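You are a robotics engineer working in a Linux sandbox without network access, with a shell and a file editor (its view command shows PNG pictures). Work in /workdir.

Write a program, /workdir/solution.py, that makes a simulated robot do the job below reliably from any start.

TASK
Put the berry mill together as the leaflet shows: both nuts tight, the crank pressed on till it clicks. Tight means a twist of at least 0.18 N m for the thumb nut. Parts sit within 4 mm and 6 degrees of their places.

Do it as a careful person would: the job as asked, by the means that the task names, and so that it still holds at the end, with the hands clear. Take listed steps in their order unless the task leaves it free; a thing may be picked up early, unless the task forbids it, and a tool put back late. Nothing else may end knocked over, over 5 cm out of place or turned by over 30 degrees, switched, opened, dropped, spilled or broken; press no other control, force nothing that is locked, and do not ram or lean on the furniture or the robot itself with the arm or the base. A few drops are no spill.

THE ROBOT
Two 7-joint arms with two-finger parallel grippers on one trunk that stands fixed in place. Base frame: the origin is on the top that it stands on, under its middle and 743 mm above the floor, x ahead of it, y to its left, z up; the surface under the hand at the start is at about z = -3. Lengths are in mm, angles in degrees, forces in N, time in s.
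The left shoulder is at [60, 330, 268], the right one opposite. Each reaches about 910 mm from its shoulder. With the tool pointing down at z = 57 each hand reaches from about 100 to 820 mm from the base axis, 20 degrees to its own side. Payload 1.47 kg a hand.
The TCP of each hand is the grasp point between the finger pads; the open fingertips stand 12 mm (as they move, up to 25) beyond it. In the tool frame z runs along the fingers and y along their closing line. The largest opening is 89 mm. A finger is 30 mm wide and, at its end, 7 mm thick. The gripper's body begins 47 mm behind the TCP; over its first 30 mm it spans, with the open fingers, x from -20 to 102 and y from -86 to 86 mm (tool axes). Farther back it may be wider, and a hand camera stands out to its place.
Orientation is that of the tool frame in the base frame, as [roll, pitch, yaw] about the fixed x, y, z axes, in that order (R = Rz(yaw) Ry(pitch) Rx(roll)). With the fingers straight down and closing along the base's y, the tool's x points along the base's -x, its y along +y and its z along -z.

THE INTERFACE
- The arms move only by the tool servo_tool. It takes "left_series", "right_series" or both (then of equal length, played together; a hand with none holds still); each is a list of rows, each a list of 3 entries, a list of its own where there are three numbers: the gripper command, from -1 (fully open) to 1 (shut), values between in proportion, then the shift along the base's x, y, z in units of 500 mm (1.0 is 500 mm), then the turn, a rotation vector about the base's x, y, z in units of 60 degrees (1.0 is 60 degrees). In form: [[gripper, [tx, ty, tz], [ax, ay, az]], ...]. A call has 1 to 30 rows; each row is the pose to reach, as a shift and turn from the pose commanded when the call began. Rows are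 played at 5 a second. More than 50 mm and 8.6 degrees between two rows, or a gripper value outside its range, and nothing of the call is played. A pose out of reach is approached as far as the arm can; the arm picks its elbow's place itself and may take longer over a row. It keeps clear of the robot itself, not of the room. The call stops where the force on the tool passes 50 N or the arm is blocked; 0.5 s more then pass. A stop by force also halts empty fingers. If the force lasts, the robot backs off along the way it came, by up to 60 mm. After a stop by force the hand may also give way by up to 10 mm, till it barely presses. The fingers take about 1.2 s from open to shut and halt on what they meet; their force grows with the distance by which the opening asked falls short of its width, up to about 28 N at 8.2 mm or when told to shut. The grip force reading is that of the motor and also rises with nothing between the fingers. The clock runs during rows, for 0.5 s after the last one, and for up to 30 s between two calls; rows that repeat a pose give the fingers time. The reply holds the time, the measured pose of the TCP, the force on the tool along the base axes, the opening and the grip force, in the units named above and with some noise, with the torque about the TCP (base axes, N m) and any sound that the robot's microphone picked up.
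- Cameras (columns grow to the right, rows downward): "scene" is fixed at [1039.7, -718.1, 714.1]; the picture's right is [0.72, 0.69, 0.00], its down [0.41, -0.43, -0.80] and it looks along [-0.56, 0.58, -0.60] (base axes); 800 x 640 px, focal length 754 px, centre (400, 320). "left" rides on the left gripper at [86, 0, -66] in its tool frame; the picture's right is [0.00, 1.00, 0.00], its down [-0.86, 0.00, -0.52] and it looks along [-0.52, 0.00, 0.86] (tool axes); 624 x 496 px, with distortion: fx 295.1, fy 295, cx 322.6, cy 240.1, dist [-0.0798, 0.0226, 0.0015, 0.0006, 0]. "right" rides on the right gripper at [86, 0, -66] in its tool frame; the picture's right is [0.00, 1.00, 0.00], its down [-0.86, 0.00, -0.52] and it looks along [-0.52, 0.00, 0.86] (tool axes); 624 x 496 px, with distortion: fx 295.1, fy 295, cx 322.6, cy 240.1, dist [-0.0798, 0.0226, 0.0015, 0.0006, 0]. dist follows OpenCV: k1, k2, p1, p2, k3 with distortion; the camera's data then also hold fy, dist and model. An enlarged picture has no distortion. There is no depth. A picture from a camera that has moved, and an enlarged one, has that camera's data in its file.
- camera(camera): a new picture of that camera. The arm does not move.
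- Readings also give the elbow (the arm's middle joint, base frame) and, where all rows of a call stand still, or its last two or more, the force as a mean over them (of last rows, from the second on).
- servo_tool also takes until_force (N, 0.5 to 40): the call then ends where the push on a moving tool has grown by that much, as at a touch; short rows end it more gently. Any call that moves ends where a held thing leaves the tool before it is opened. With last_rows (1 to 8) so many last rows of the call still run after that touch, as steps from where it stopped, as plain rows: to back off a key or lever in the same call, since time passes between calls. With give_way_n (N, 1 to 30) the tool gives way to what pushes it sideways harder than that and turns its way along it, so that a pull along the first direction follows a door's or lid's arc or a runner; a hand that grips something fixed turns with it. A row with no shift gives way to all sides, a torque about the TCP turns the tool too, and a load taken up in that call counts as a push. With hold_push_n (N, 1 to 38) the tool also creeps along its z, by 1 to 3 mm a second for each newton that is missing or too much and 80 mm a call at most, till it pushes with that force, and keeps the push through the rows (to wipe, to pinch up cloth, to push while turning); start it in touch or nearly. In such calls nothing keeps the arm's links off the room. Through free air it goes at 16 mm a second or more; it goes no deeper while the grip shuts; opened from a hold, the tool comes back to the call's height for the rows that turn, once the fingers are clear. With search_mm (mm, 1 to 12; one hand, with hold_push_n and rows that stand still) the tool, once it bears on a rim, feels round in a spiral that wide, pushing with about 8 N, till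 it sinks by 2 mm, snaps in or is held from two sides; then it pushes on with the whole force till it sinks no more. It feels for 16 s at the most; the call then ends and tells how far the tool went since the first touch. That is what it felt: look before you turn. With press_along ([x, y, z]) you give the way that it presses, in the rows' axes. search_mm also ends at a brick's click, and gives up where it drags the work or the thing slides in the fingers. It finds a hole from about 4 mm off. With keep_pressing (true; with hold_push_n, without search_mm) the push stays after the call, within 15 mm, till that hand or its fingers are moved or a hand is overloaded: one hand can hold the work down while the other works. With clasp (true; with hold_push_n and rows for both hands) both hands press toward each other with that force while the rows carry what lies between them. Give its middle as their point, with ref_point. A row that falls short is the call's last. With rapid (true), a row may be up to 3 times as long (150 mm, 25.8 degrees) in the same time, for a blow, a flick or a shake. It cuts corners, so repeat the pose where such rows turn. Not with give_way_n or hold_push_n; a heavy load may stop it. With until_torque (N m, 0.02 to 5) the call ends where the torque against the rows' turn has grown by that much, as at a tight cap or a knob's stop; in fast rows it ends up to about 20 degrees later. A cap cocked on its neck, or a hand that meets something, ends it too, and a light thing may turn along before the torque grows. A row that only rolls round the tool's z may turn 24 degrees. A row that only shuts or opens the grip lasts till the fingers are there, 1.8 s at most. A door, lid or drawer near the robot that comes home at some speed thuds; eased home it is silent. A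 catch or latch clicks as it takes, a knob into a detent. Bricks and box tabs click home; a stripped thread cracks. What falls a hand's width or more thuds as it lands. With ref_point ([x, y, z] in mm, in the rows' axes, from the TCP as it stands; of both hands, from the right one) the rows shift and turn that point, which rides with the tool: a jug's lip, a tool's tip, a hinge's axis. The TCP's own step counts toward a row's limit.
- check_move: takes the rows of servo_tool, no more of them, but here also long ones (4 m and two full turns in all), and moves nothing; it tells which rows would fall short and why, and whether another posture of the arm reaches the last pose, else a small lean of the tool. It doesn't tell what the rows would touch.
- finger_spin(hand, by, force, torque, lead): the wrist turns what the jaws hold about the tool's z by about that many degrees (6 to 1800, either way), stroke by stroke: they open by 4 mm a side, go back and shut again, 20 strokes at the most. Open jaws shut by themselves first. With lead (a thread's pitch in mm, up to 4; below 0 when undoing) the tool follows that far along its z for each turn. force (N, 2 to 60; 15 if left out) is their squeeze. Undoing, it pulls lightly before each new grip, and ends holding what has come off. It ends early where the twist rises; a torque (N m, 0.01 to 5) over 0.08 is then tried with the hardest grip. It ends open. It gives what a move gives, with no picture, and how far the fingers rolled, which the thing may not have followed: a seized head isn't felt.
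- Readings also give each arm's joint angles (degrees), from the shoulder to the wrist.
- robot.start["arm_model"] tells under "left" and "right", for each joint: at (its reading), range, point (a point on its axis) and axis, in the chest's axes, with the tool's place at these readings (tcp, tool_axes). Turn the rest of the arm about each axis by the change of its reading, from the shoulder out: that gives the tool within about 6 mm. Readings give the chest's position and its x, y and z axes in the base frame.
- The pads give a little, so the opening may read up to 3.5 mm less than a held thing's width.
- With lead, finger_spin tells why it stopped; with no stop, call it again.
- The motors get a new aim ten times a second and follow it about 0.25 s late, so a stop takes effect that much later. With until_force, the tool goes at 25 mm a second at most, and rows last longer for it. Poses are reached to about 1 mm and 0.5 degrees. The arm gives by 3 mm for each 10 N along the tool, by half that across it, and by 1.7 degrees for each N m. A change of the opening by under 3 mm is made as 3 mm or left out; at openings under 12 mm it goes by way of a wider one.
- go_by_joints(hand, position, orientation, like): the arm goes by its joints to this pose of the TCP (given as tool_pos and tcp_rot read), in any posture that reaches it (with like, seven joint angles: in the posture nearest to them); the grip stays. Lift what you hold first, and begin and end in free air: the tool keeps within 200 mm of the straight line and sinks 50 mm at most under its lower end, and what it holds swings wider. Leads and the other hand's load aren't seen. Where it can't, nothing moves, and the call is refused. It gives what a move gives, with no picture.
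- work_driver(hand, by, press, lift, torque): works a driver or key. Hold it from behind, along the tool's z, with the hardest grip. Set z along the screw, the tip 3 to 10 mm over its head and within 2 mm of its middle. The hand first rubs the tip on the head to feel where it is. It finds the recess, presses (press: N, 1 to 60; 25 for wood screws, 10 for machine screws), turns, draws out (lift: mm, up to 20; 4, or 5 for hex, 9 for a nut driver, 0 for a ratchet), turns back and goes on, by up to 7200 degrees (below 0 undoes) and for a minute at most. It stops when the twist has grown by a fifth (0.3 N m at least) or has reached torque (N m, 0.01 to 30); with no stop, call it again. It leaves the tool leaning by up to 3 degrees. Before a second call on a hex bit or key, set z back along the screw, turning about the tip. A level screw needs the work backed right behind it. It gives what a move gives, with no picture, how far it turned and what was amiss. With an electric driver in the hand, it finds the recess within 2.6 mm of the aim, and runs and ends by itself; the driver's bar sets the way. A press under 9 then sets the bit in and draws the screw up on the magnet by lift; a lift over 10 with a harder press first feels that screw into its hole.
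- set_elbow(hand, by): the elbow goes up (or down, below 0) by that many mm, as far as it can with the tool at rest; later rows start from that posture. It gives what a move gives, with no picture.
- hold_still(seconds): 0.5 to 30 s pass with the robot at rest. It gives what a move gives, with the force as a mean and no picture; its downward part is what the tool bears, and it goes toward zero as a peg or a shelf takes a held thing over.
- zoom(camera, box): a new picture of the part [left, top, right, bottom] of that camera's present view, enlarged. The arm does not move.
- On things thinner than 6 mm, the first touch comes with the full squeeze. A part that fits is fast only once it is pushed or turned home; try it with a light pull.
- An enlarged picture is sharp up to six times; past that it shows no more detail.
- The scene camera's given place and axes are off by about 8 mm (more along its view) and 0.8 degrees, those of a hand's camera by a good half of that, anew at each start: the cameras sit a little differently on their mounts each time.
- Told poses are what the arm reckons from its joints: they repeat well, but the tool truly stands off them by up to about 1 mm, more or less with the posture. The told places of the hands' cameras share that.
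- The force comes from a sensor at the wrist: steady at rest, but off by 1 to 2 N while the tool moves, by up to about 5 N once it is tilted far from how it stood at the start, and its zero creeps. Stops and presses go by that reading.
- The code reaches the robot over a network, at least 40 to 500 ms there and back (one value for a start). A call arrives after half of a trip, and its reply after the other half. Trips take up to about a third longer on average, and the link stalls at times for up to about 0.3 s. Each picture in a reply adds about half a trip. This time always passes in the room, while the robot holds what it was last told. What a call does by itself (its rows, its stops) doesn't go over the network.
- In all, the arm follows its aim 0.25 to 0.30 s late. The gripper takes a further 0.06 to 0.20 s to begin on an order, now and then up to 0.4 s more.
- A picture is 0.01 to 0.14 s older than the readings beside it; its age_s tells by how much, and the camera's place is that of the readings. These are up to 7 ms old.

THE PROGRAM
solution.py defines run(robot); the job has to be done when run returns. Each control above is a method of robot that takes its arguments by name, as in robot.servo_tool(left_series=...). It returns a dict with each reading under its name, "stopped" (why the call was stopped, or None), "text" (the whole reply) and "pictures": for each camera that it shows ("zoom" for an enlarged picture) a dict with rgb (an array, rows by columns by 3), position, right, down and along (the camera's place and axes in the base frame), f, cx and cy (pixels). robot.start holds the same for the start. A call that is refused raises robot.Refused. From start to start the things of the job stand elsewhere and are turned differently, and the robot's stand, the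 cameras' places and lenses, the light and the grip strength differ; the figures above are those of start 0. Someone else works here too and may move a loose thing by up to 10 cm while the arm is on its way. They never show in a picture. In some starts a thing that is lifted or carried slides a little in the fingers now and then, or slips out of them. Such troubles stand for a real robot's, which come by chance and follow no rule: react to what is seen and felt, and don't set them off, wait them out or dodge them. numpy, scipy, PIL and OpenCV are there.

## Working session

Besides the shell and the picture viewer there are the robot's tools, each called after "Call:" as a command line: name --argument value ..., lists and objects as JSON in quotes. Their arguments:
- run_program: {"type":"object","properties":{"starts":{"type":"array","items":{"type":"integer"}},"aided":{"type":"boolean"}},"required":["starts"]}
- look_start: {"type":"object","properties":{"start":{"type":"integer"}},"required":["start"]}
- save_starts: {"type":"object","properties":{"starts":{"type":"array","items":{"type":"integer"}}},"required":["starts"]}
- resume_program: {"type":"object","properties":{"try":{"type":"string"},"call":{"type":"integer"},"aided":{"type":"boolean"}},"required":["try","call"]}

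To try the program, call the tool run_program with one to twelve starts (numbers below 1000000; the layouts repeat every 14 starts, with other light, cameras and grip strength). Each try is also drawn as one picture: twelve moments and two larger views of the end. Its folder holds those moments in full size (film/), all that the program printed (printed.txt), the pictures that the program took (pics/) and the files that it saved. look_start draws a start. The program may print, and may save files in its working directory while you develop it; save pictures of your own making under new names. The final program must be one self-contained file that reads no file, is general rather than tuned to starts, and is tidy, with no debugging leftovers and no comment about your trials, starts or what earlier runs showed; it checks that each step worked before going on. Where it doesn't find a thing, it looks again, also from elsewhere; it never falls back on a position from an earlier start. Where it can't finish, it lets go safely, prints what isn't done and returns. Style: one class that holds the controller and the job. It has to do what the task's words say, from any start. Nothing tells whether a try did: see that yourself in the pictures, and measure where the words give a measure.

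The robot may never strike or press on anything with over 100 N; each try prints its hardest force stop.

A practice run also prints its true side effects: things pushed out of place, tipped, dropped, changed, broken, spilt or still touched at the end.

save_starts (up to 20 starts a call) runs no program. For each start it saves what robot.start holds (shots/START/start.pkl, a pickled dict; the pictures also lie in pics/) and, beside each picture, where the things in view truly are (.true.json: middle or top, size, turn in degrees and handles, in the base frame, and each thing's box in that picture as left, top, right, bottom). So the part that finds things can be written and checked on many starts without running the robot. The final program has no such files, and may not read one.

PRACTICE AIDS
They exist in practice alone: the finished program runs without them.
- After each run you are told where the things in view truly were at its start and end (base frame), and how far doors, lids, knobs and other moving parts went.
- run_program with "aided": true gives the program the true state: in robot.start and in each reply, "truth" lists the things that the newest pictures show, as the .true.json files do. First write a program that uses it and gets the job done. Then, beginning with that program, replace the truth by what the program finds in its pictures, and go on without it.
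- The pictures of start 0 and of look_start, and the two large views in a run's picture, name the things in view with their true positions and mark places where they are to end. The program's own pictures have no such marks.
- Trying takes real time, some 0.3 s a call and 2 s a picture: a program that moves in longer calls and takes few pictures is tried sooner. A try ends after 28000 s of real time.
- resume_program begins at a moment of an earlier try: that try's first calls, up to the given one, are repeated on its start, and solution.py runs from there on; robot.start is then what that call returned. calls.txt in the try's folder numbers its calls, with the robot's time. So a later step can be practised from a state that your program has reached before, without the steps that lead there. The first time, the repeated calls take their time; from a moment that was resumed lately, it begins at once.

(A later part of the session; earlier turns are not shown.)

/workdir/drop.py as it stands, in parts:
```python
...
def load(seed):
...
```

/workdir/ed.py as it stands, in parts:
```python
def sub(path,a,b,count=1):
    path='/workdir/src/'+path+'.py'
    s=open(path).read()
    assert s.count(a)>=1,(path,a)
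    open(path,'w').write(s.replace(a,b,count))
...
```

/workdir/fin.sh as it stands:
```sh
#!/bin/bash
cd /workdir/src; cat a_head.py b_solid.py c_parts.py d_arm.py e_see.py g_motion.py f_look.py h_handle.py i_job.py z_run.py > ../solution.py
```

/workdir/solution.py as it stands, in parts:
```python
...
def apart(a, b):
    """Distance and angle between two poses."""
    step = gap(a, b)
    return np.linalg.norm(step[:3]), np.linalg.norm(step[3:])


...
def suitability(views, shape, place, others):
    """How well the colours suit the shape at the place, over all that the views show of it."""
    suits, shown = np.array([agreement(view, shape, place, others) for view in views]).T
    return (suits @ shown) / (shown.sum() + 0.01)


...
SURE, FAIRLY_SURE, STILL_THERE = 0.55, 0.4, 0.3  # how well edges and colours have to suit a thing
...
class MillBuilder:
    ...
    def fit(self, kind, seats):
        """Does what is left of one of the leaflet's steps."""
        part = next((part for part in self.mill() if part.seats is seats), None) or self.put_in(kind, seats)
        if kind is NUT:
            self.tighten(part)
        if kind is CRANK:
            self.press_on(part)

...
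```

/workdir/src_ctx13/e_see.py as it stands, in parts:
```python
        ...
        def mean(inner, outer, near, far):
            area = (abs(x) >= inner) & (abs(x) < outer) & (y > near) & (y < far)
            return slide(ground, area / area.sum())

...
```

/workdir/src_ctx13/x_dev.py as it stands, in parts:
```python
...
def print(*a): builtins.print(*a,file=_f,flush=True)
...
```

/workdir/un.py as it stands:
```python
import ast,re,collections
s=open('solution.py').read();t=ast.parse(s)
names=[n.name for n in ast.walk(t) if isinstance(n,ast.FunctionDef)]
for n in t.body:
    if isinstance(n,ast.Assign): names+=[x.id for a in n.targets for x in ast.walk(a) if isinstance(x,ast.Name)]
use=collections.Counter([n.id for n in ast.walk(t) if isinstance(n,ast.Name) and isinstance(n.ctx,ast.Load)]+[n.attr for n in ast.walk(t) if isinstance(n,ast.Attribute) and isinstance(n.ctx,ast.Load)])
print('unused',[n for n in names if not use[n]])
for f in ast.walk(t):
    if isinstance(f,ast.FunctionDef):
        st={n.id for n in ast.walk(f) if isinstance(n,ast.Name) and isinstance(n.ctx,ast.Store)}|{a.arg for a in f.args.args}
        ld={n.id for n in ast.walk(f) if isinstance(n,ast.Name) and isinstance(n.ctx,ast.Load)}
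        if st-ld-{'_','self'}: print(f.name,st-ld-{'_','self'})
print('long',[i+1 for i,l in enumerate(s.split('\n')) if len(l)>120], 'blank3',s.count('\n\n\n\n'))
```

```bash
cd /workdir && cat src/f_look.py
```

```text
    # ----------------------------------------------------------- looking

    def look(self, camera, target=None, radius=0.0):
        """An undistorted picture; with a target, enlarged to show that far around it."""
        lens = self.robot.start["pictures"][camera]
        size = np.array(lens["rgb"].shape[1::-1])
        low, high = np.zeros(2), size
        if target is not None:
            local = apply(inverse(self.camera(camera)), target)
            slope = local[:2] / max(local[2], 1)
            spot = slope * (1 - 0.06 * min(slope @ slope, 2)) * lens["f"] + (lens["cx"], lens["cy"])
            half = size * np.clip(lens["f"] * radius / max(local[2], 1) / size[1], 0.1, 0.5)
            low = np.clip(spot - half, 0, size - 2 * half)
            high = low + 2 * half
        picture = self.call("zoom", camera=camera, box=[int(edge) for edge in (*low, *high)])["pictures"]["zoom"]
        robot = np.vstack([self.figure(hand, loaded=False) for hand in HANDS])
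        view = make_view(camera, picture, self.mounts[camera], robot)
        if target is None and len(self.tints[camera]) < 7:
            tint = table_tint(view, self.table)
            self.tints[camera] += [] if tint is None else [tint]
        view.table = self.table_colour(camera)
        return view

    def look_at(self, hand, shape, place):
        return self.look(hand, apply(place, shape.middle), 1.2 * shape.radius + 50)

    def camera(self, hand):
        return self.tool(hand) @ CAMERA_MOUNT @ self.mounts[hand]

    def table_colour(self, camera):
        return np.median(self.tints[camera] or sum(self.tints.values(), []), axis=0)

    def viewpoints(self, hand, target, distance, headings, dips, screens):
        """Free poses from which the hand's camera sees the target past the screens, the easiest first."""
        options = []
        for heading, dip in itertools.product(headings, dips):
            tool = looking_at(target, distance, heading, dip)
            eye = (tool @ CAMERA_MOUNT)[:3, 3]
            if (lowest(tool[None], self.gear(hand))[0] > self.floor
                    and cast(screens, eye, (target - eye)[None])[0][0] > 0.92):
                options.append(Record(chain=tool[None], opening=self.width(hand), cost=abs(dip - dips[0]) / 30))
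        options = self.free_ways(hand, options, self.bodies(), 25)
        return sorted(options, key=lambda option: option.cost + self.effort(hand, option.joints[0]))

    def effort(self, hand, joints):
        return np.linalg.norm((joints - self.joints(hand)) * JOINT_WEIGHTS) / 150

    def go_to_see(self, hand, target, distance, headings=range(0, 360, 30), dips=STEEP_DIPS, screens=()):
        """Brings the hand's camera to bear on the target; tells whether that could be done."""
        for option in self.viewpoints(hand, np.asarray(target, float), distance, headings, dips, screens)[:2]:
            self.make_way_for(hand)
            if self.travel(hand, option.joints[0], needed=False):
                return True
        return False

    def hand_facing(self, shape, place, others):
        """A hand whose camera has a clear, close view of the shape at the place as it stands, or None."""
        for hand in HANDS:
            ray = apply(place, shape.middle) - self.camera(hand)[:3, 3]
            if (np.linalg.norm(ray) < 480 and unit(ray)[2] < -0.7 and unit(ray) @ self.camera(hand)[:3, 2] > 0.75
                    and agreement(self.look_at(hand, shape, place), shape, place, others)[1] > 0.97):
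                return hand
        return None

    def go_round(self, target, distance, dips, screens, hand=None):
        """Yields a hand that sees the target, each time from another side; one that is named first stays put."""
        used = []
        for _ in range(3):
            if used or hand is None:
                headings = [each for each in range(0, 360, 30) if all(abs(wrap(each - old)) > 55 for old in used)]
                hands = sorted(HANDS, key=lambda each: (
                    np.linalg.norm(target - shoulder(each)) + 500 * self.parked(each)))
                hand = next((each for each in hands for more in (0, 60, 140)
                             if self.go_to_see(each, target, distance + more, headings, dips, screens)), None)
            if hand is None:
                return
            used.append(bearing(target - self.camera(hand)[:3, 3]))
            dips = LOW_DIPS
            yield hand

    def sweep(self, hand, spots):
        """Adds overviews of the table around the spots, given for the right hand."""
        for x, y in spots:
            if self.go_to_see(hand, (x, y * SIDE[hand], self.table), 480):
                self.views.append(self.look(hand))

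    # ---------------------------------------------------------- the room

    def find_room(self, doubt):
        """Finds the leaflet, and the wall behind it, which is taken to be nearer by the doubt.
        The wrists turn for more views if need be."""
        things = self.bodies()[len(self.room):]
        for hand, angle in (*itertools.product(HANDS, (50, -100)), (None, 0)):
            score, place = find_leaflet(self.views, self.table, fixtures(self.table)[1:] + things)
            if score > 4.2 or self.leaflet:
                break
            if hand is None:
                raise RuntimeError("the leaflet is not to be seen")
            self.glide(hand, self.aim[hand] @ turn(Z, angle))
            self.views += [self.look(hand), self.look("scene")]
        guesses = [place] if self.leaflet is None else [
            start @ shift(y=back) for start in (place, self.leaflet.place) for back in (0, -35, -70)]
        self.leaflet = max((fit_leaflet(self.views, guess, self.table, things) for guess in guesses),
                           key=lambda fit: fit.support)
        self.wall = find_table_end(self.views, self.leaflet.place, self.furniture()[1:])
        self.outline = table_outline(self.views, self.table)
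        self.set_wall(-doubt)

    def furniture(self):
        return fixtures(self.table) + [(build(LEAFLET.solids, self.leaflet.scale), self.leaflet.place)]

    def toward_wall(self, balls):
        """How far the balls reach beyond the table's end; below 0 if they stay short of it."""
        return (apply(inverse(self.wall), balls[:, :3])[:, 1] + balls[:, 3]).max()

    def set_wall(self, front):
        """Takes the wall to begin so far beyond the table's end, but not where the arms stood at first."""
        front = max(front, self.toward_wall(self.first_figure))
        self.room = self.furniture() + [(build([box((-3000, 3000), (front, 900), (-5, 2000), WHITE)]), self.wall)]
        for hand in HANDS:
            self.choose_rest(hand)

    # ------------------------------------------------------- calibrating

    def study_frame(self, hand):
        """Enlarged views of the frame from several sides and distances, and in several parts of the picture."""
        frame, studies = self.frame, []
        middle, facing = apply(frame.place, frame.shape.middle), bearing(frame.place[:3, 0])
        stands = [(35, 65, 250, 0), (125, 50, 330, 130), (215, 70, 450, -220), (305, 55, 260, 0)]
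        spares = [(80, 70, 450, 200), (260, 70, 260, 0), (170, 60, 300, -100), (350, 60, 400, 150)]
        for number, (side, dip, distance, aside) in enumerate(stands + spares):
            if number >= len(stands) and len(studies) >= len(stands):
                break
            target = middle + apply(turn(Z, facing + side), (0, aside, 0))
            if self.go_to_see(hand, target, distance, facing + side + np.array([0, 20, -20, 45, -45]), (dip, 60, 45)):
                self.views.append(self.look(hand))
                studies.append(self.look(hand, middle, 150))
        return studies

    def sightings(self, studies):
        """For each view that shows the frame well, where its corners lie in the picture."""
        frame, seen = self.frame, []
        for view in studies:
            turns = [spun(frame.shape, frame.place, yaw) for yaw in (-6, -3, 0, 3, 6)]
            rough = match([view], frame.shape, turns, 40, ())[1]
            ray = apply(rough, frame.shape.middle) - view.place[:3, 3]
            fits = [refine([view], frame.shape, start, (10, 10, 20, 1.5, 1.5, 3), reaches=WIDE_REACHES)
                    for start in [frame.place] + [moved(rough, share * ray) for share in (-0.04, 0, 0.04, 0.08)]]
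            place, support = max(fits, key=lambda fit: fit[1])
            if support > 0.62:
                seen.append((view, project(view, apply(inverse(view.place) @ place, frame.shape.corners[::5]))))
        if not all(sum(view.camera == hand for view, _ in seen) >= 2 for hand in HANDS):
            raise RuntimeError("the frame was not seen well enough")
        return seen

    def calibrate(self, studies, post=None):
        """Finds the hand cameras' true mounts, the mill's scale and the table's height from views of the frame
        and, once it has been felt, the height of its posts."""
        seen, start, corners = self.sightings(studies), self.frame.place, build(FRAME.solids).corners[::5]
        spreads = np.r_[30, 30, 10, 5, 0.05, np.tile((5, 5, 7, 0.6, 0.6, 0.6), 2)]

        def mount(numbers, hand):
            return nudge(numbers[5:].reshape(2, 6)[HANDS.index(hand)])

        def placed(numbers):
            return shift(*start[:2, 3]) @ shift(*numbers[:3]) @ turn(Z, bearing(start[:3, 0]) + numbers[3])

        def misses(numbers):
            scale = USUAL_SCALE + numbers[4]
            points = apply(placed(numbers), corners * scale)
            felt = 0.0 if post is None else numbers[2] + POST_HEIGHT * scale - post
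            return np.concatenate([numbers / spreads / 2, np.full(20, 2 * felt)] + [
                (project(view, apply(inverse(view.told @ mount(numbers, view.camera)), points)) - spots).ravel() / 2
                for view, spots in seen])

        numbers = optimize.least_squares(misses, np.zeros(len(spreads)), loss="soft_l1", x_scale=spreads).x
        self.mounts.update({hand: mount(numbers, hand) for hand in HANDS})
        self.table, self.scale = numbers[2], USUAL_SCALE + numbers[4]
        self.frame.place, self.frame.shape = placed(numbers), build(FRAME.solids, self.scale)
        for view in self.views + studies:
            view.place, view.table = view.told @ self.mounts[view.camera], self.table_colour(view.camera)

    def feel_post(self):
        """The height of the frame's posts, by a touch with the shut fingers."""
        tops = [self.frame.place @ self.sized(shift(x, y, POST_HEIGHT)) for x in (-62, 62) for y in (-43, 43)]
        touches = [top @ facing_down(heading) @ shift(z=-fingertip(0)) for top in tops for heading in range(0, 360, 45)]
        ways = [way for hand in HANDS for way in self.free_ways(hand, [
            Record(chain=np.array([moved(at, 75 * Z), moved(at, 28 * Z)]), opening=0.0, cost=2.0 * self.parked(hand))
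            for at in touches], self.bodies())]
        hand = self.begin(cheapest(ways)).hand
        above = self.aim[hand]
        self.way_out[hand] = [above]
        self.glide(hand, moved(above, -45 * Z))
        touched = self.touch(hand, moved(above, -100 * Z), speed=8, force=4)
        height = self.unloaded(hand)[2, 3] - fingertip(0)
        self.withdraw(hand)
        self.set_grip(hand, WIDEST)
        if not touched or abs(height - POST_HEIGHT * self.scale) > 22:
            raise RuntimeError("the frame's post was not where it was seen")
        return height

    # ------------------------------------------------------ finding things

    def add(self, kind, place, seat=None):
        self.things.append(Record(kind=kind, shape=build(kind.solids, self.scale), place=place, seat=seat,
                                  seats=None, grip=None, hold=None, lost=False, tried=[]))
        return self.things[-1]

    def place_at(self, thing, place):
        """Notes a thing's new place; what sits in the frame goes with it."""
        thing.place, thing.lost = place, False
        for part in self.mill() if thing is self.frame else ():
            part.place, part.lost = place @ self.sized(part.seat), False

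    def right_way_round(self, kind, views, place):
        """Some things look nearly the same turned about; their marks tell which way they lie."""
        if not kind.marks:
            return place
        marks, shape = build(kind.marks, self.scale), build(kind.solids, self.scale)

        def marked(each):
            suits, shown = np.array([agreement(view, marks, each, [(shape, each)]) for view in views]).T
            return support_of(views, marks, each, [(shape, each)]) + (suits - 0.5) @ shown / (shown.sum() + 0.01)

        return max((place, settle(views, shape, place @ turn(Z, 180), (), 3.0).place), key=marked)

    def candidates(self, kind, view, spot, level, faces, masks):
        """Fits of such a thing to the view, near the spot and lying on each of the faces, the best first."""
        shape, fits = build(kind.solids, self.scale), []
        for down, flips in faces:
            score, place = search([view], kind, shape, down, level, spot, masks)
            if score > 0.25:
                fit = settle([view], shape, place, self.scenery())
                fits.append(Record(rating=fit.rating * score ** 0.3, place=fit.place, flips=flips))
        return by_evidence([view], shape, fits)

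    def guesses(self, kind, faces, refuted=()):
        """Places where the overviews show something like a thing of the kind, one for each spot, the best first."""
        shape, others, found = build(kind.solids, self.scale), self.scenery(), []
        level = self.table + shape.middle[2] - shape.corners[:, 2].min()
        for spot in likely_spots(self.views, shape, others, (400, 0, level), 800):
            room = body_gaps(spot[None, None], [0.0], others)[0]
            if (len(found) < 7 and inside(self.outline, spot) > 0 and room > 6
                    and all(np.linalg.norm(spot - each) > 20 for each in refuted)):
                found.append(best_of(fit for view in nearest_views(self.views, spot, others)
                                     for fit in self.candidates(kind, view, spot, self.table, faces, others)))
                found[-1].rating *= min(1, 0.4 + room / 40)
        return [fit.place for fit in sorted(found, key=lambda fit: -fit.rating) if fit.rating > 0]

    def examine(self, kind, guess, disturbed):
        """Fits such a thing to a close view of a guessed place; to views from two sides if it may lie anyhow."""
        shape, others, views, fits = build(kind.solids, self.scale), self.scenery(), [], []
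        middle, level = apply(guess, shape.middle), bottom(shape, guess)
        masks = [body for body in others if not disturbed or body[0].stuff[0] in (shape.stuff[0], ROBOT)]
        facing = self.hand_facing(shape, guess, others)
        for hand in self.go_round(middle, 240 + shape.radius, STEEP_DIPS, others, facing):
            views.append(self.look_at(hand, shape, fits[0].place if fits else guess))
            if fits:
                fits = by_evidence(views, shape, [perch(views, shape, fit.place, others) for fit in fits])
                break
            fits = [fit for fit in self.candidates(kind, views[0], middle, level, kind.faces, masks)
                    if fit.rating > 0.12]
            doubt = disturbed or any(fit.flips and fit.evidence > 0.9 * fits[0].evidence for fit in fits)
            if not fits or fits[0].rating > SURE and not doubt:
                break
        best = best_of(fits[:1])
        if best.rating > FAIRLY_SURE:
            best.place = self.right_way_round(kind, views, best.place)
        return best

    def find(self, kind, last=None, thoroughly=True):
        """The place of a thing of the kind that is not yet known, or that is lost since it was at the last place.
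        A thorough search takes new overviews if need be."""
        shape, disturbed = build(kind.solids, self.scale), last is not None
        sweeps = [(hand, [last[:2, 3] * (1, SIDE[hand])]) for hand in sorted(HANDS, key=self.parked) if disturbed]
        sweeps += [(hand, spots) for spots in (OVERVIEWS, FURTHER_OVERVIEWS) for hand in HANDS if thoroughly]
        fits, refuted = [], []
        for hand, spots in [(None, [])] + sweeps:
            self.sweep(hand, spots)
            faces = [face for face in kind.faces if disturbed or hand or not face[1]]
            guesses = self.guesses(kind, faces, refuted)[:3]
            refuted += [apply(guess, shape.middle) for guess in guesses]
            for guess in guesses[:1] + [last] * (disturbed and hand is None) + guesses[1:]:
                fits.append(self.examine(kind, guess, disturbed))
                if fits[-1].rating > SURE:
                    return fits[-1].place
            if hand and best_of(fits).rating > FAIRLY_SURE:
                return best_of(fits).place
        raise RuntimeError(f"the {kind.name} is not to be seen")

    def find_part(self, kind, thoroughly=True):
        place = self.find(kind, thoroughly=thoroughly)
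        for part, offset in IN_CRADLE if kind is FULL_CRADLE else [(kind, np.eye(4))]:
            self.add(part, place @ self.sized(offset))

    def find_again(self, thing):
        """Looks for a thing that is not where it was believed to be."""
        last = thing.place
        if thing.seats and np.linalg.norm((last - self.frame.place)[:2, 3]) < 110:
            self.check_seat(thing)
            if not thing.lost:
                return
        sought = thing.kind
        if thing is self.frame:
            sought = kind("frame", [Record(corners=apply(part.seat, each.corners), stuff=each.stuff, smooth=each.smooth)
                                    for part in self.mill() for each in part.kind.solids])
            for part in self.mill():
                part.lost = True
        self.views = [self.look(camera) for camera in CAMERAS]
        place = self.find(sought, last)
        if thing is self.frame and apart(place, last)[1] > 90:
            place = place @ turn(Z, 180)
        self.place_at(thing, place)

    def look_around(self):
        self.views = [self.look(camera) for camera in CAMERAS[::-1]]
        self.find_room(doubt=25)
        for hand in HANDS[::-1]:
            self.sweep(hand, OVERVIEWS)
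        self.find_room(doubt=15)

    def survey(self):
        """Finds the room, the frame and the loose parts, and calibrates the cameras on the way."""
        self.persist(self.look_around, attempts=2)
        self.floor = 150.0
        self.frame = self.add(FRAME, np.eye(4), seat=np.eye(4))
        self.persist(self.measure_mill, attempts=4)
        self.find_room(doubt=8)
        missing = [HOPPER, PAN, FULL_CRADLE, CRANK, CAP, CAP, NUT, NUT]
        for kind in list(missing):
            with contextlib.suppress(*self.mishaps):
                self.find_part(kind, thoroughly=False)
                missing.remove(kind)
        for kind in missing:
            self.persist(self.find_part, kind, attempts=2)
        self.views, self.floor = [], self.table + 105

    def measure_mill(self):
        """Finds the frame and takes from it the mill's scale, the table's height and the cameras' mounts."""
        self.frame.lost, self.frame.seat = True, None
        try:
            guesses = self.guesses(FRAME, FRAME.faces)
            if not guesses:
                raise RuntimeError("the frame is not to be seen")
            self.frame.place, self.frame.lost = guesses[0], False
            studies = [view for hand in sorted(HANDS, key=self.parked) for view in self.study_frame(hand)]
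            self.calibrate(studies)
            self.frame.place = self.right_way_round(FRAME, studies, self.frame.place)
            self.calibrate(studies, self.feel_post())
        except RuntimeError:
            self.views = [self.look("scene")]
            for hand in HANDS:
                self.sweep(hand, OVERVIEWS + FURTHER_OVERVIEWS)
            raise
        finally:
            self.frame.lost, self.frame.seat = False, np.eye(4)

    # --------------------------------------------------- keeping track

    def sight(self, hand, thing, spread):
        """Puts a thing's place right by a close view, unless it is hidden; breaks off if it is not there."""
        view, others = self.look_at(hand, thing.shape, thing.place), self.scenery(thing)
        shown = agreement(view, thing.shape, thing.place, others)[1]
        fit = track([view], thing.shape, thing.place, others, spread)
        if shown > 0.2 and fit.rating < STILL_THERE:
            self.miss(thing, "is not where it was")
        if shown > 0.2 or shown > 0.08 and fit.rating > SURE:
            self.place_at(thing, fit.place)

    def check_neighbours(self, hand):
        """Breaks off if a loose thing in view has left its place."""
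        view = self.look(hand)
        for thing in self.loose():
            if thing is not self.load[hand]:
                suits, shown = agreement(view, thing.shape, thing.place, self.scenery(thing))
                if shown > 0.8 and suits < 0.25:
                    self.miss(thing, "has been moved")

    def check_hold(self, hand):
        """Sees how the part lies in the fingers now; breaks off if it is gone."""
        thing, tool = self.load[hand], self.tool(hand)
        view, others = self.look_at(hand, thing.shape, thing.place), self.scenery(thing)
        pads = tool @ shift(z=fingertip(self.width(hand)) - 8)
        starts = [pads @ slip @ inverse(pads) @ thing.place for slip in SLIPS]
        starts += [moved(thing.place, sag * (tool[2, 1] * tool[:3, 1] - Z)) for sag in (12, 18)]
        fits = [refine([view], thing.shape, start, (3, 0.6, 3, 0.7, 4, 0.7), others, WIDE_REACHES[1:], pads)
                for start in starts]
        place, support = max(fits, key=lambda fit: (
            fit[1] + 0.1 * (fit is fits[0]) - sum(apart(fit[0], thing.place)) / 150))
        rolled = thing.grip in CRANK.grips and support_of(  # the handle is round, so only the arm shows a roll
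            [view], build(CRANK_ARM, self.scale), place, others + [(thing.shape, place)]) < 0.5
        if rolled or support * suitability([view], thing.shape, place, others) < STILL_THERE:
            self.feel_hold(hand)
            raise RuntimeError(f"the {thing.kind.name} lies askew in the fingers")
        thing.place, thing.hold = place, inverse(tool) @ place

    def note_seated(self, thing):
        thing.seat = inverse(self.frame.place) @ thing.place
        thing.seat[:3, 3] /= self.scale

    def check_seat(self, thing, hand=None):
        """Tells whether a part sits in a seat that it was meant for, and notes where it is or that it is lost."""
        frame, kind, shape, views = self.frame, thing.kind, thing.shape, []
        thing.seat, thing.lost = None, True
        meant = frame.place @ self.sized(thing.seats[len(thing.seats) // 2])
        outward = unit(np.subtract(*kind.way[-2:])) * kind.play[:3]
        for camera in self.go_round(apply(meant, kind.grips[0].tips * self.scale), 230, LOW_DIPS, self.scenery(), hand):
            views.append(self.look_at(camera, shape, meant))
            fit = track(views, frame.shape, frame.place, self.scenery(frame), 2.0)
            if fit.rating > SURE:
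                self.place_at(frame, fit.place)
            others = self.scenery(thing)
            goal = max((frame.place @ self.sized(seat) for seat in thing.seats), key=lambda goal: sum(
                np.prod(agreement(view, shape, goal, others)) for view in views))
            snug = [refine(views, shape, goal @ pose(share * outward), kind.play, others, WIDE_REACHES[2:], goal)
                    for share in (0, 0.4, 0.8)]
            free = [refine(views, shape, moved(goal, lift * Z), (4, 4, 4, 5, 5, 5), others, WIDE_REACHES)
                    for lift in (0, 10, 20)]
            place, support = max(snug + [(place, support - 0.1) for place, support in free], key=lambda fit: fit[1])
            thing.lost = support * suitability(views, shape, place, others) < FAIRLY_SURE
            if not thing.lost:
                thing.place, off = place, gap(np.eye(4), inverse(goal) @ place)
                if (abs(off) < np.maximum(kind.play, kind.blur)).all():
                    thing.place = goal @ nudge(np.clip(off, -kind.play, kind.play))
                    self.note_seated(thing)
                    return True
        return False
```

```bash
cd /workdir && cat > t108.py <<'E'
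import pickle,numpy as np
D=pickle.load(open('t107_0.pkl','rb'))+pickle.load(open('t107_1.pkl','rb'))
print(len(D))
def ev(name,f,show=False):
    e=[]
    for run,n,kind,a in D:
        s,u,m,er=a.T; first=np.arange(len(s))==0
        i=np.argmax(f(s,u,m,first)); e.append(er[i])
        if show and er[i]>er.min()+3: print('  ',run,n,kind,'err %.1f min %.1f'%(er[i],er.min()),a[i].round(2),a[er.argmin()].round(2))
    e=np.array(e);print(name,'mean %.3f >3 %d >4 %d >5 %d >8 %d'%(e.mean(),(e>3).sum(),(e>4).sum(),(e>5).sum(),(e>8).sum()))
ev('old',lambda s,u,m,f:s+.1*f-m/150,True)
ev('prod',lambda s,u,m,f:s*u+.1*f-m/150,True)
ev('sum',lambda s,u,m,f:s+u+.1*f-m/150)
ev('sum2',lambda s,u,m,f:s+2*u+.1*f-m/150)
ev('sum.5',lambda s,u,m,f:s+.5*u+.1*f-m/150)
E
python t108.py
```

```text
569
   058_start3100 155 crank err 7.6 min 2.5 [0.73 0.73 6.43 7.56] [0.61 0.77 9.64 2.47]
   058_start3114 47 long roller err 6.1 min 2.5 [0.78 0.72 8.09 6.05] [0.55 0.75 8.28 2.51]
old mean 1.683 >3 45 >4 5 >5 2 >8 0
   058_start3100 155 crank err 7.6 min 2.5 [0.73 0.73 6.43 7.56] [0.61 0.77 9.64 2.47]
prod mean 1.687 >3 46 >4 4 >5 1 >8 0
sum mean 1.682 >3 46 >4 4 >5 1 >8 0
sum2 mean 1.684 >3 46 >4 4 >5 1 >8 0
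sum.5 mean 1.680 >3 45 >4 4 >5 1 >8 0
```

```bash
cd /workdir && python - <<'E'
from ed import *
sub('f_look','''        place, support = max(fits, key=lambda fit: (
            fit[1] + 0.1 * (fit is fits[0]) - sum(apart(fit[0], thing.place)) / 150))''','''        fits = [(place, support * suitability([view], thing.shape, place, others)) for place, support in fits]
        place, rating = max(fits, key=lambda fit: (
            fit[1] + 0.1 * (fit is fits[0]) - sum(apart(fit[0], thing.place)) / 150))''')
sub('f_look','''        if rolled or support * suitability([view], thing.shape, place, others) < STILL_THERE:''','''        if rolled or rating < STILL_THERE:''')
E
./fin.sh && python un.py; awk 'length>120' solution.py | head; wc -l solution.py; python -c "import ast;ast.parse(open('solution.py').read())"; cat src/h_handle.py
```

```text
unused ['run', '__init__']
long [] blank3 0
2395 solution.py

    # ---------------------------------------------------------- planning
    # A way is a chain of tool poses with an opening and a cost; a way that works also has a hand and postures.

    def sized(self, p):
        """A pose given in the parts' nominal sizes, at this mill's scale."""
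        return pose(p[:3, 3] * self.scale, p[:3, :3])

    def hold_of(self, grip, twin=0):
        """The tool's pose in the part's frame for a grip."""
        back = fingertip(grip.width * self.scale) * grip.rotation[:, 2]
        return turn(Z, twin) @ pose(grip.tips * self.scale - back, grip.rotation)

    def grip_in_use(self, thing):
        """The grip as the part now lies in the fingers."""
        tips = inverse(thing.hold) @ shift(z=fingertip(thing.grip.width * self.scale))
        return Record(rotation=tips[:3, :3], tips=tips[:3, 3] / self.scale, width=thing.grip.width, cost=0.0)

    def spread(self, grip, play):
        return min(grip.width * self.scale + play, WIDEST)

    def hand_gaps(self, chains, opening, bodies, enough=10.0):
        """The room that the gripper has to spare along each chain."""
        balls = hand_balls(opening)
        gaps = body_gaps(carried(chains.reshape(-1, 4, 4), balls), 1.1 * balls[:, 3] - 0.35, bodies, enough)
        return gaps.reshape(len(chains), -1).min(1)

    def free_ways(self, hand, ways, bodies, least=0.5, partner=None):
        """Those of the ways that the hand can follow with `least` room to spare, the cheapest first."""
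        clear = []
        for opening in {way.opening for way in ways}:
            some = [way for way in ways if way.opening == opening]
            chains = np.array([way.chain for way in some])
            stretch = np.linalg.norm(chains[..., :3, 3] - WRIST * chains[..., :3, 2] - shoulder(hand), axis=2).max(1)
            near = np.flatnonzero((stretch < FULL_STRETCH) & (chains[..., 2, 2].max(1) < 0.3))
            for i, room in zip(near, self.hand_gaps(chains[near], opening, bodies, least + 8) if len(near) else ()):
                if room > least:
                    lean, cramp = 1 + chains[i, :, 2, 2].max(), np.clip(150 - chains[i, :, 0, 3].min(), 0, 120)
                    some[i].cost += (least + 8 - room) / 16 + 2.5 * lean + cramp / 40
                    for barred in self.out_of_reach[hand]:
                        unlike = np.linalg.norm((chains[i] - barred) * (60, 60, 60, 1), axis=(1, 2)).min()
                        some[i].cost += max(4 - unlike / 15, 0)
                    clear.append(some[i])
        if not clear:
            return []
        costs, postures = self.postures(hand, np.array([way.chain for way in clear]), bodies, partner)
        for way, cost, joints in zip(clear, costs, postures):
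            way.cost, way.joints, way.hand = way.cost + cost, joints, hand
        return cheapest(way for way in clear if np.isfinite(way.cost))

    def ways_to_take(self, hand, thing, place, grips, without=(), after=()):
        """Ways to the thing at a place and off with it: as the hand came, or out of the frame as the part went in."""
        kind, ways = thing.kind, []
        local = inverse(self.frame.place) @ place
        in_frame = ((np.abs(apply(local, thing.shape.corners)[:, :2] / self.scale) < (97, 72)).all(1).any()
                    and abs(local[2, 3] / self.scale - kind.seats[0][2, 3]) < 25)
        exits = np.subtract(kind.way[-2::-1], kind.way[-1]) @ self.frame.place[:3, :3].T
        for grip, twin in itertools.product(grips, kind.twins):
            at = place @ self.hold_of(grip, twin)
            cost = grip.cost + 0.7 * thing.tried.count(grip) + 0.3 * self.parked(hand)
            for play, back, extra in ((26, 120, 0.0), (12, 120, 0.7), (12, 80, 2.0)):
                start = moved(at @ shift(z=-back), back * max(0.8 + at[2, 2], 0) * Z)
                chain = [start, at @ shift(z=-60), at @ shift(z=-25), at] + [at @ move for move in after]
                chain += [moved(at, offset) for offset in exits] if in_frame else [moved(at, 20 * Z), start]
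                ways.append(Record(thing=thing, grip=grip, chain=np.array(chain),
                                   opening=self.spread(grip, play), cost=cost + extra))
        return self.free_ways(hand, ways, self.bodies(thing, *without) + [(thing.shape, place)])

    def ways_to_put(self, hand, kind, grips, paths, bodies, after=(), least=0.5):
        """Ways to lead a part along one of the paths, each with its `places`, and to let go of it there."""
        ways = []
        for grip, twin in itertools.product(grips, kind.twins):
            hold = self.hold_of(grip, twin)
            for path in paths:
                chain = path.places @ hold
                chain = np.concatenate([chain, chain[-1] @ np.array([*after, shift(z=-60)])])
                ways.append(Record(path=path, grip=grip, twin=twin, chain=chain, opening=self.spread(grip, 5),
                                   cost=path.cost))
        return self.free_ways(hand, ways, bodies, least)

    def ways_to_fit(self, thing, seats, mill, around, hands=HANDS, grips=None):
        """Ways to set the part into one of the seats; `mill` and `around` are bodies, the frame the first."""
        kind, points, paths = thing.kind, skin(thing.shape), []
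        columns, radii = np.vstack([column(hand) for hand in HANDS]), np.zeros(len(points))
        for seat in seats:
            places = np.array([mill[0][1] @ self.sized(shift(*offset) @ seat) for offset in kind.way])
            room = ball_gaps(carried(places, points), radii, columns[:, :3], columns[:, 3]).min() - 2 * ARM_MARGIN
            if room > 0 and body_gaps(carried(places, points), radii, around[1:]).min() > 4:
                paths.append(Record(seat=seat, places=places, cost=apart(seat, np.eye(4))[1] / 60 + tightness(room)))
        return cheapest(way for hand in hands for way in self.ways_to_put(
            hand, kind, grips or kind.grips, paths, mill + around, kind.after, -1.5 if grips else 0.5))

    def ways_to_fit_now(self, thing, seats, without=(), **choice):
        return self.ways_to_fit(thing, seats, solid(self.mill()), self.bodies(thing, *self.mill(), *without), **choice)

    def ways_to_fetch(self, thing, place, puts):
        """Ways to take the thing at a place with a hand and a grip that suit one of the ways to put it."""
        ways = []
        for hand in HANDS:
            costs = {put.grip: put.cost for put in puts[::-1] if put.hand == hand}
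            for way in self.ways_to_take(hand, thing, place, costs):
                way.cost += costs[way.grip]
                ways.append(way)
        return cheapest(ways)

    def flips(self, thing):
        """How often the thing has to be turned over before it lies as it should."""
        return min(thing.kind.faces, key=lambda face: min(
            (thing.place @ turn(Z, twin))[2, :3] @ face[0] for twin in thing.kind.twins))[1]

    def free_spots(self, thing):
        """Spots on the table with room for the thing, out of the work's way; near and roomy ones first."""
        spots = plan_grid((400, 0, self.table + 12), 9, 45.0)
        spots = spots[[inside(self.outline, spot) > thing.shape.radius + 30 for spot in spots]]
        gaps = body_gaps(spots[:, None], [thing.shape.radius], self.bodies(thing)[1:], 70.0)
        wanted = (gaps > 18) & (body_gaps(spots[:, None], [thing.shape.radius], self.keep_clear) > 0)
        costs = (np.linalg.norm(spots - thing.place[:3, 3], axis=1) / 300 - gaps / 35
                 + np.linalg.norm(spots - (400, 0, 0), axis=1) / 200)
        return spots[wanted][np.argsort(costs[wanted])]

    def ways_to_pinch(self, thing, place):
        return cheapest(way for hand in HANDS for way in self.ways_to_take(hand, thing, place, thing.kind.pinches))

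    def ways_to_lay(self, thing, takes, down):
        """Yields ways to lay the thing on its side `down` with one of the takes' grips, each with its `take`."""
        kind, bodies = thing.kind, self.bodies(thing)
        takes = {(take.hand, take.grip): take for take in takes[::-1]}
        handy = sorted(takes.values(), key=lambda take: take.cost - 4 * max(
            self.hold_of(take.grip, twin)[:3, 2] @ down for twin in kind.twins))
        for spot in self.free_spots(thing)[:45]:
            goals = [resting(thing.shape, down, yaw, spot, self.table)
                     for yaw in np.arange(0, 360 / len(kind.twins) if abs(down[2]) == 1 else 360, 30)]
            paths = [Record(goal=goal, places=np.array([moved(goal, lift * Z) for lift in (110, 50, 3)]), cost=0.0)
                     for goal in goals]
            ways = [way for hand in HANDS for way in self.ways_to_put(
                hand, kind, [take.grip for take in handy if take.hand == hand][:12], paths, bodies)]
            for way in ways:
                way.take = takes[way.hand, way.grip]
                way.cost += way.take.cost
            yield from cheapest({way.path: way for way in cheapest(ways)[::-1]}.values())

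    def way_to_lay(self, thing, takes, puts=None, most_flips=2):
        """A way to lay the thing on the table with one of the takes' grips, or None.
        With puts, it has to lie so that it can be turned over further, or picked up for one of them."""
        def leads_on(place, flips):
            if flips:
                return self.way_to_lay(thing, self.ways_to_pinch(thing, place), None, flips - 1)
            return any(fetch.cost < 9 for fetch in self.ways_to_fetch(thing, place, puts))

        for down, flips in sorted(thing.kind.faces, key=lambda face: face[1]):
            ways = self.ways_to_lay(thing, takes, down) if flips <= most_flips else ()
            for way in itertools.islice(ways, 20 if flips else None):
                if not puts or leads_on(way.path.goal, flips):
                    return way
        return None

    def ways_to_press(self, site, bodies, hub=84.0):
        """Ways for one hand's shut fingers to the crank's hub, each with a `brace` for the other hand opposite."""
        def ways(hand, x, partner):
            side, found = np.sign(x), []
            for lean, tilt in itertools.product((*FAN, 60, -60), (0, 20, 40)):
                at = (site @ self.sized(shift(x, -21, 99.6)) @ turn(X, lean) @ shift(14 * side)
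                      @ facing_down(90 + 90 * side, tilt) @ shift(15, 0, (2 if tilt else 9) - fingertip(0)))
                found.append(Record(chain=np.array([at @ shift(z=-90), at]), opening=0.0, cost=tilt / 40))
            return self.free_ways(hand, found, bodies, partner=partner)

        pushes = []
        for hand in HANDS:
            for push in ways(hand, hub + 27, column(other(hand)))[:3]:
                for brace in ways(other(hand), -80, self.figure(hand, push.joints[-1]))[:1]:
                    push.brace, push.cost = brace, max(push.cost, brace.cost)
                    pushes.append(push)
        return cheapest(pushes)

    # ----------------------------------------------- taking and putting

    def follow(self, way, slack):
        """Shifts a way onto its thing as that is seen now; breaks off if it has moved too far for that."""
        before = way.thing.place
        self.sight(way.hand, way.thing, slack)
        if max(apart(before, way.thing.place)) > 2 * slack:
            raise RuntimeError(f"the {way.thing.kind.name} has been moved")
        way.chain = way.thing.place @ inverse(before) @ way.chain

    def reach_for(self, way):
        """From the start of a way, closes the fingers on its thing."""
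        hand, thing = way.hand, way.thing
        self.check_neighbours(hand)
        self.follow(way, 7.0)
        self.way_out[hand] = [way.chain[0]]
        self.glide(hand, way.chain[1])
        self.follow(way, 3.0)
        self.way_out[hand] = [way.chain[1], way.chain[0]]
        stopped = self.glide(hand, way.chain[3], until_force=8)
        if stopped or apart(self.tool(hand), way.chain[3])[0] > 4:
            self.out_of_reach[hand].append(way.chain[3])
            thing.lost = stopped not in (None, FALLS_SHORT)
            raise RuntimeError(f"the open fingers do not get round the {thing.kind.name}")
        self.follow(way, 2.5)
        self.set_grip(hand, 0)
        thing.tried.append(way.grip)
        if not -4.5 < self.width(hand) - way.grip.width * self.scale < 2.5:
            self.set_grip(hand, way.opening)
            self.miss(thing, "is not between the fingers as it should be")

    def take(self, ways):
        """Picks up a part by one of the ways; returns the hand."""
        way = self.begin(ways)
        hand, thing = way.hand, way.thing
        self.reach_for(way)
        thing.grip, thing.hold = way.grip, inverse(self.hold_of(way.grip))
        self.load[hand], self.way_out[hand] = thing, list(way.chain[4:])
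        if self.glide(hand, way.chain[4], until_force=9) not in (None, FALLS_SHORT):
            self.release(hand)
            if thing.kind is NUT and thing.seats:
                self.note_seated(thing)
            raise RuntimeError(f"the {thing.kind.name} is stuck")
        self.withdraw(hand)
        self.check_hold(hand)
        return hand

    def release(self, hand):
        """Opens the fingers as far as there is room and draws them off the part."""
        thing, chain = self.load[hand], np.array([[self.aim[hand], self.aim[hand] @ shift(z=-25)]])
        roomy = [play for play in (16, 10) if self.hand_gaps(chain, self.spread(thing.grip, play), self.bodies()) > 1]
        self.load[hand], self.way_out[hand] = None, [self.aim[hand] @ shift(z=-60)]
        self.set_grip(hand, self.spread(thing.grip, max(roomy, default=5)))
        self.withdraw(hand)

    def lay(self, way):
        """Sets the held part on the table."""
        hand, thing = self.begin([way]).hand, self.load[way.hand]
        goal = way.path.goal @ turn(Z, way.twin)
        at = goal @ inverse(thing.hold)
        self.way_out[hand] = [way.chain[0]]
        self.glide(hand, moved(at, 60 * Z))
        if not self.touch(hand, moved(at, 8 * Z), force=4):
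            self.touch(hand, moved(at, -5 * Z), speed=12)
        self.release(hand)
        thing.place = goal
        self.sight(hand, thing, 6.0)

    def set_down(self, hand):
        """Frees a hand of what it holds."""
        thing = self.load[hand]
        self.feel_hold(hand)
        way = self.way_to_lay(thing, [Record(hand=hand, grip=self.grip_in_use(thing), cost=0.0),
                                      Record(hand=hand, grip=thing.grip, cost=5.0)])
        if way is None:
            raise RuntimeError(f"there is no place to set the {thing.kind.name} down")
        self.lay(way)

    def lower(self, hand):
        """Where no better way is left: lowers what the hand holds till it rests on something, and lets go."""
        if self.load[hand]:
            self.touch(hand, moved(self.aim[hand], (self.table - self.aim[hand][2, 3]) * Z), force=4)
            self.release(hand)

    def relay(self, thing, puts=None):
        """Lays a loose thing in a better place or on a better side; tells whether there is a way to do that."""
        flips, takes = self.flips(thing), self.ways_to_pinch(thing, thing.place)
        for most_flips in range(max(flips - 1, 0), flips + 1):
            way = (puts and self.way_to_lay(thing, takes, puts, most_flips)
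                   or self.way_to_lay(thing, takes, None, most_flips))
            if way:
                self.take([way.take])
                self.lay(way)
                return True
        return False

    def pulls_into_the_open(self, thing):
        """Level shifts that the thing is free to make, each with a cost; those toward room and the middle first."""
        middle, points = apply(thing.place, thing.shape.middle), apply(thing.place, skin(thing.shape)) + 2 * Z
        pulls = np.c_[circle(60, sides=16), np.zeros(16)]
        room = np.array([body_gaps(points + share * pulls[:, None], np.zeros(len(points)), self.bodies(thing)[1:], 60.0)
                         for share in (0, 0.15, 0.4, 0.7, 1)])
        costs = np.linalg.norm(middle + pulls - (400, 0, 0), axis=1) / 40 - room[-1] / 10
        return [(pulls[i], costs[i]) for i in np.argsort(costs)
                if room[:, i].min() > min(room[0, i], 0) - 1 and inside(self.outline, middle + pulls[i]) > 40]

    def draw_out(self, thing):
        """Draws a thing that the fingers cannot get round toward the open, with their tips on its top."""
        eye = apply(thing.place, thing.shape.middle) + 2000 * Z
        rays = plan_grid((0, 0, -2000), 3, thing.shape.radius / 6)
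        depth, normals, _, _ = cast(solid([thing]), eye, rays)
        tops = sorted((eye + depth[:, None] * rays)[normals[:, 2] > 0.9],
                      key=lambda top: np.linalg.norm((top - eye)[:2]) - 2 * top[2])
        ways, pulls = [], self.pulls_into_the_open(thing)[:4]
        for hand in HANDS:
            options = []
            for top, heading, tilt, (pull, cost) in itertools.product(tops[:2], range(0, 360, 30), (0, 20, 40), pulls):
                at = moved(facing_down(heading, tilt) @ shift(-12 * (tilt > 0), 0, -fingertip(0)), top + 4 * Z)
                chain = [moved(at, step) for step in (100 * Z, 20 * Z, 0 * Z, pull, pull + 80 * Z)]
                options.append(Record(chain=np.array(chain), opening=0.0, cost=cost + tilt / 10, pull=pull))
            ways += self.free_ways(hand, options, self.bodies())
        way = self.begin(cheapest(ways))
        self.way_out[way.hand] = [way.chain[0]]
        self.glide(way.hand, way.chain[1])
        if self.touch(way.hand, moved(way.chain[2], -12 * Z), speed=12):
            self.glide(way.hand, moved(self.aim[way.hand], way.pull), speed=25, hold_push_n=8, press_along=[0, 0, -1])
            self.way_out[way.hand] = [moved(self.aim[way.hand], 80 * Z)]
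        self.withdraw(way.hand)
```

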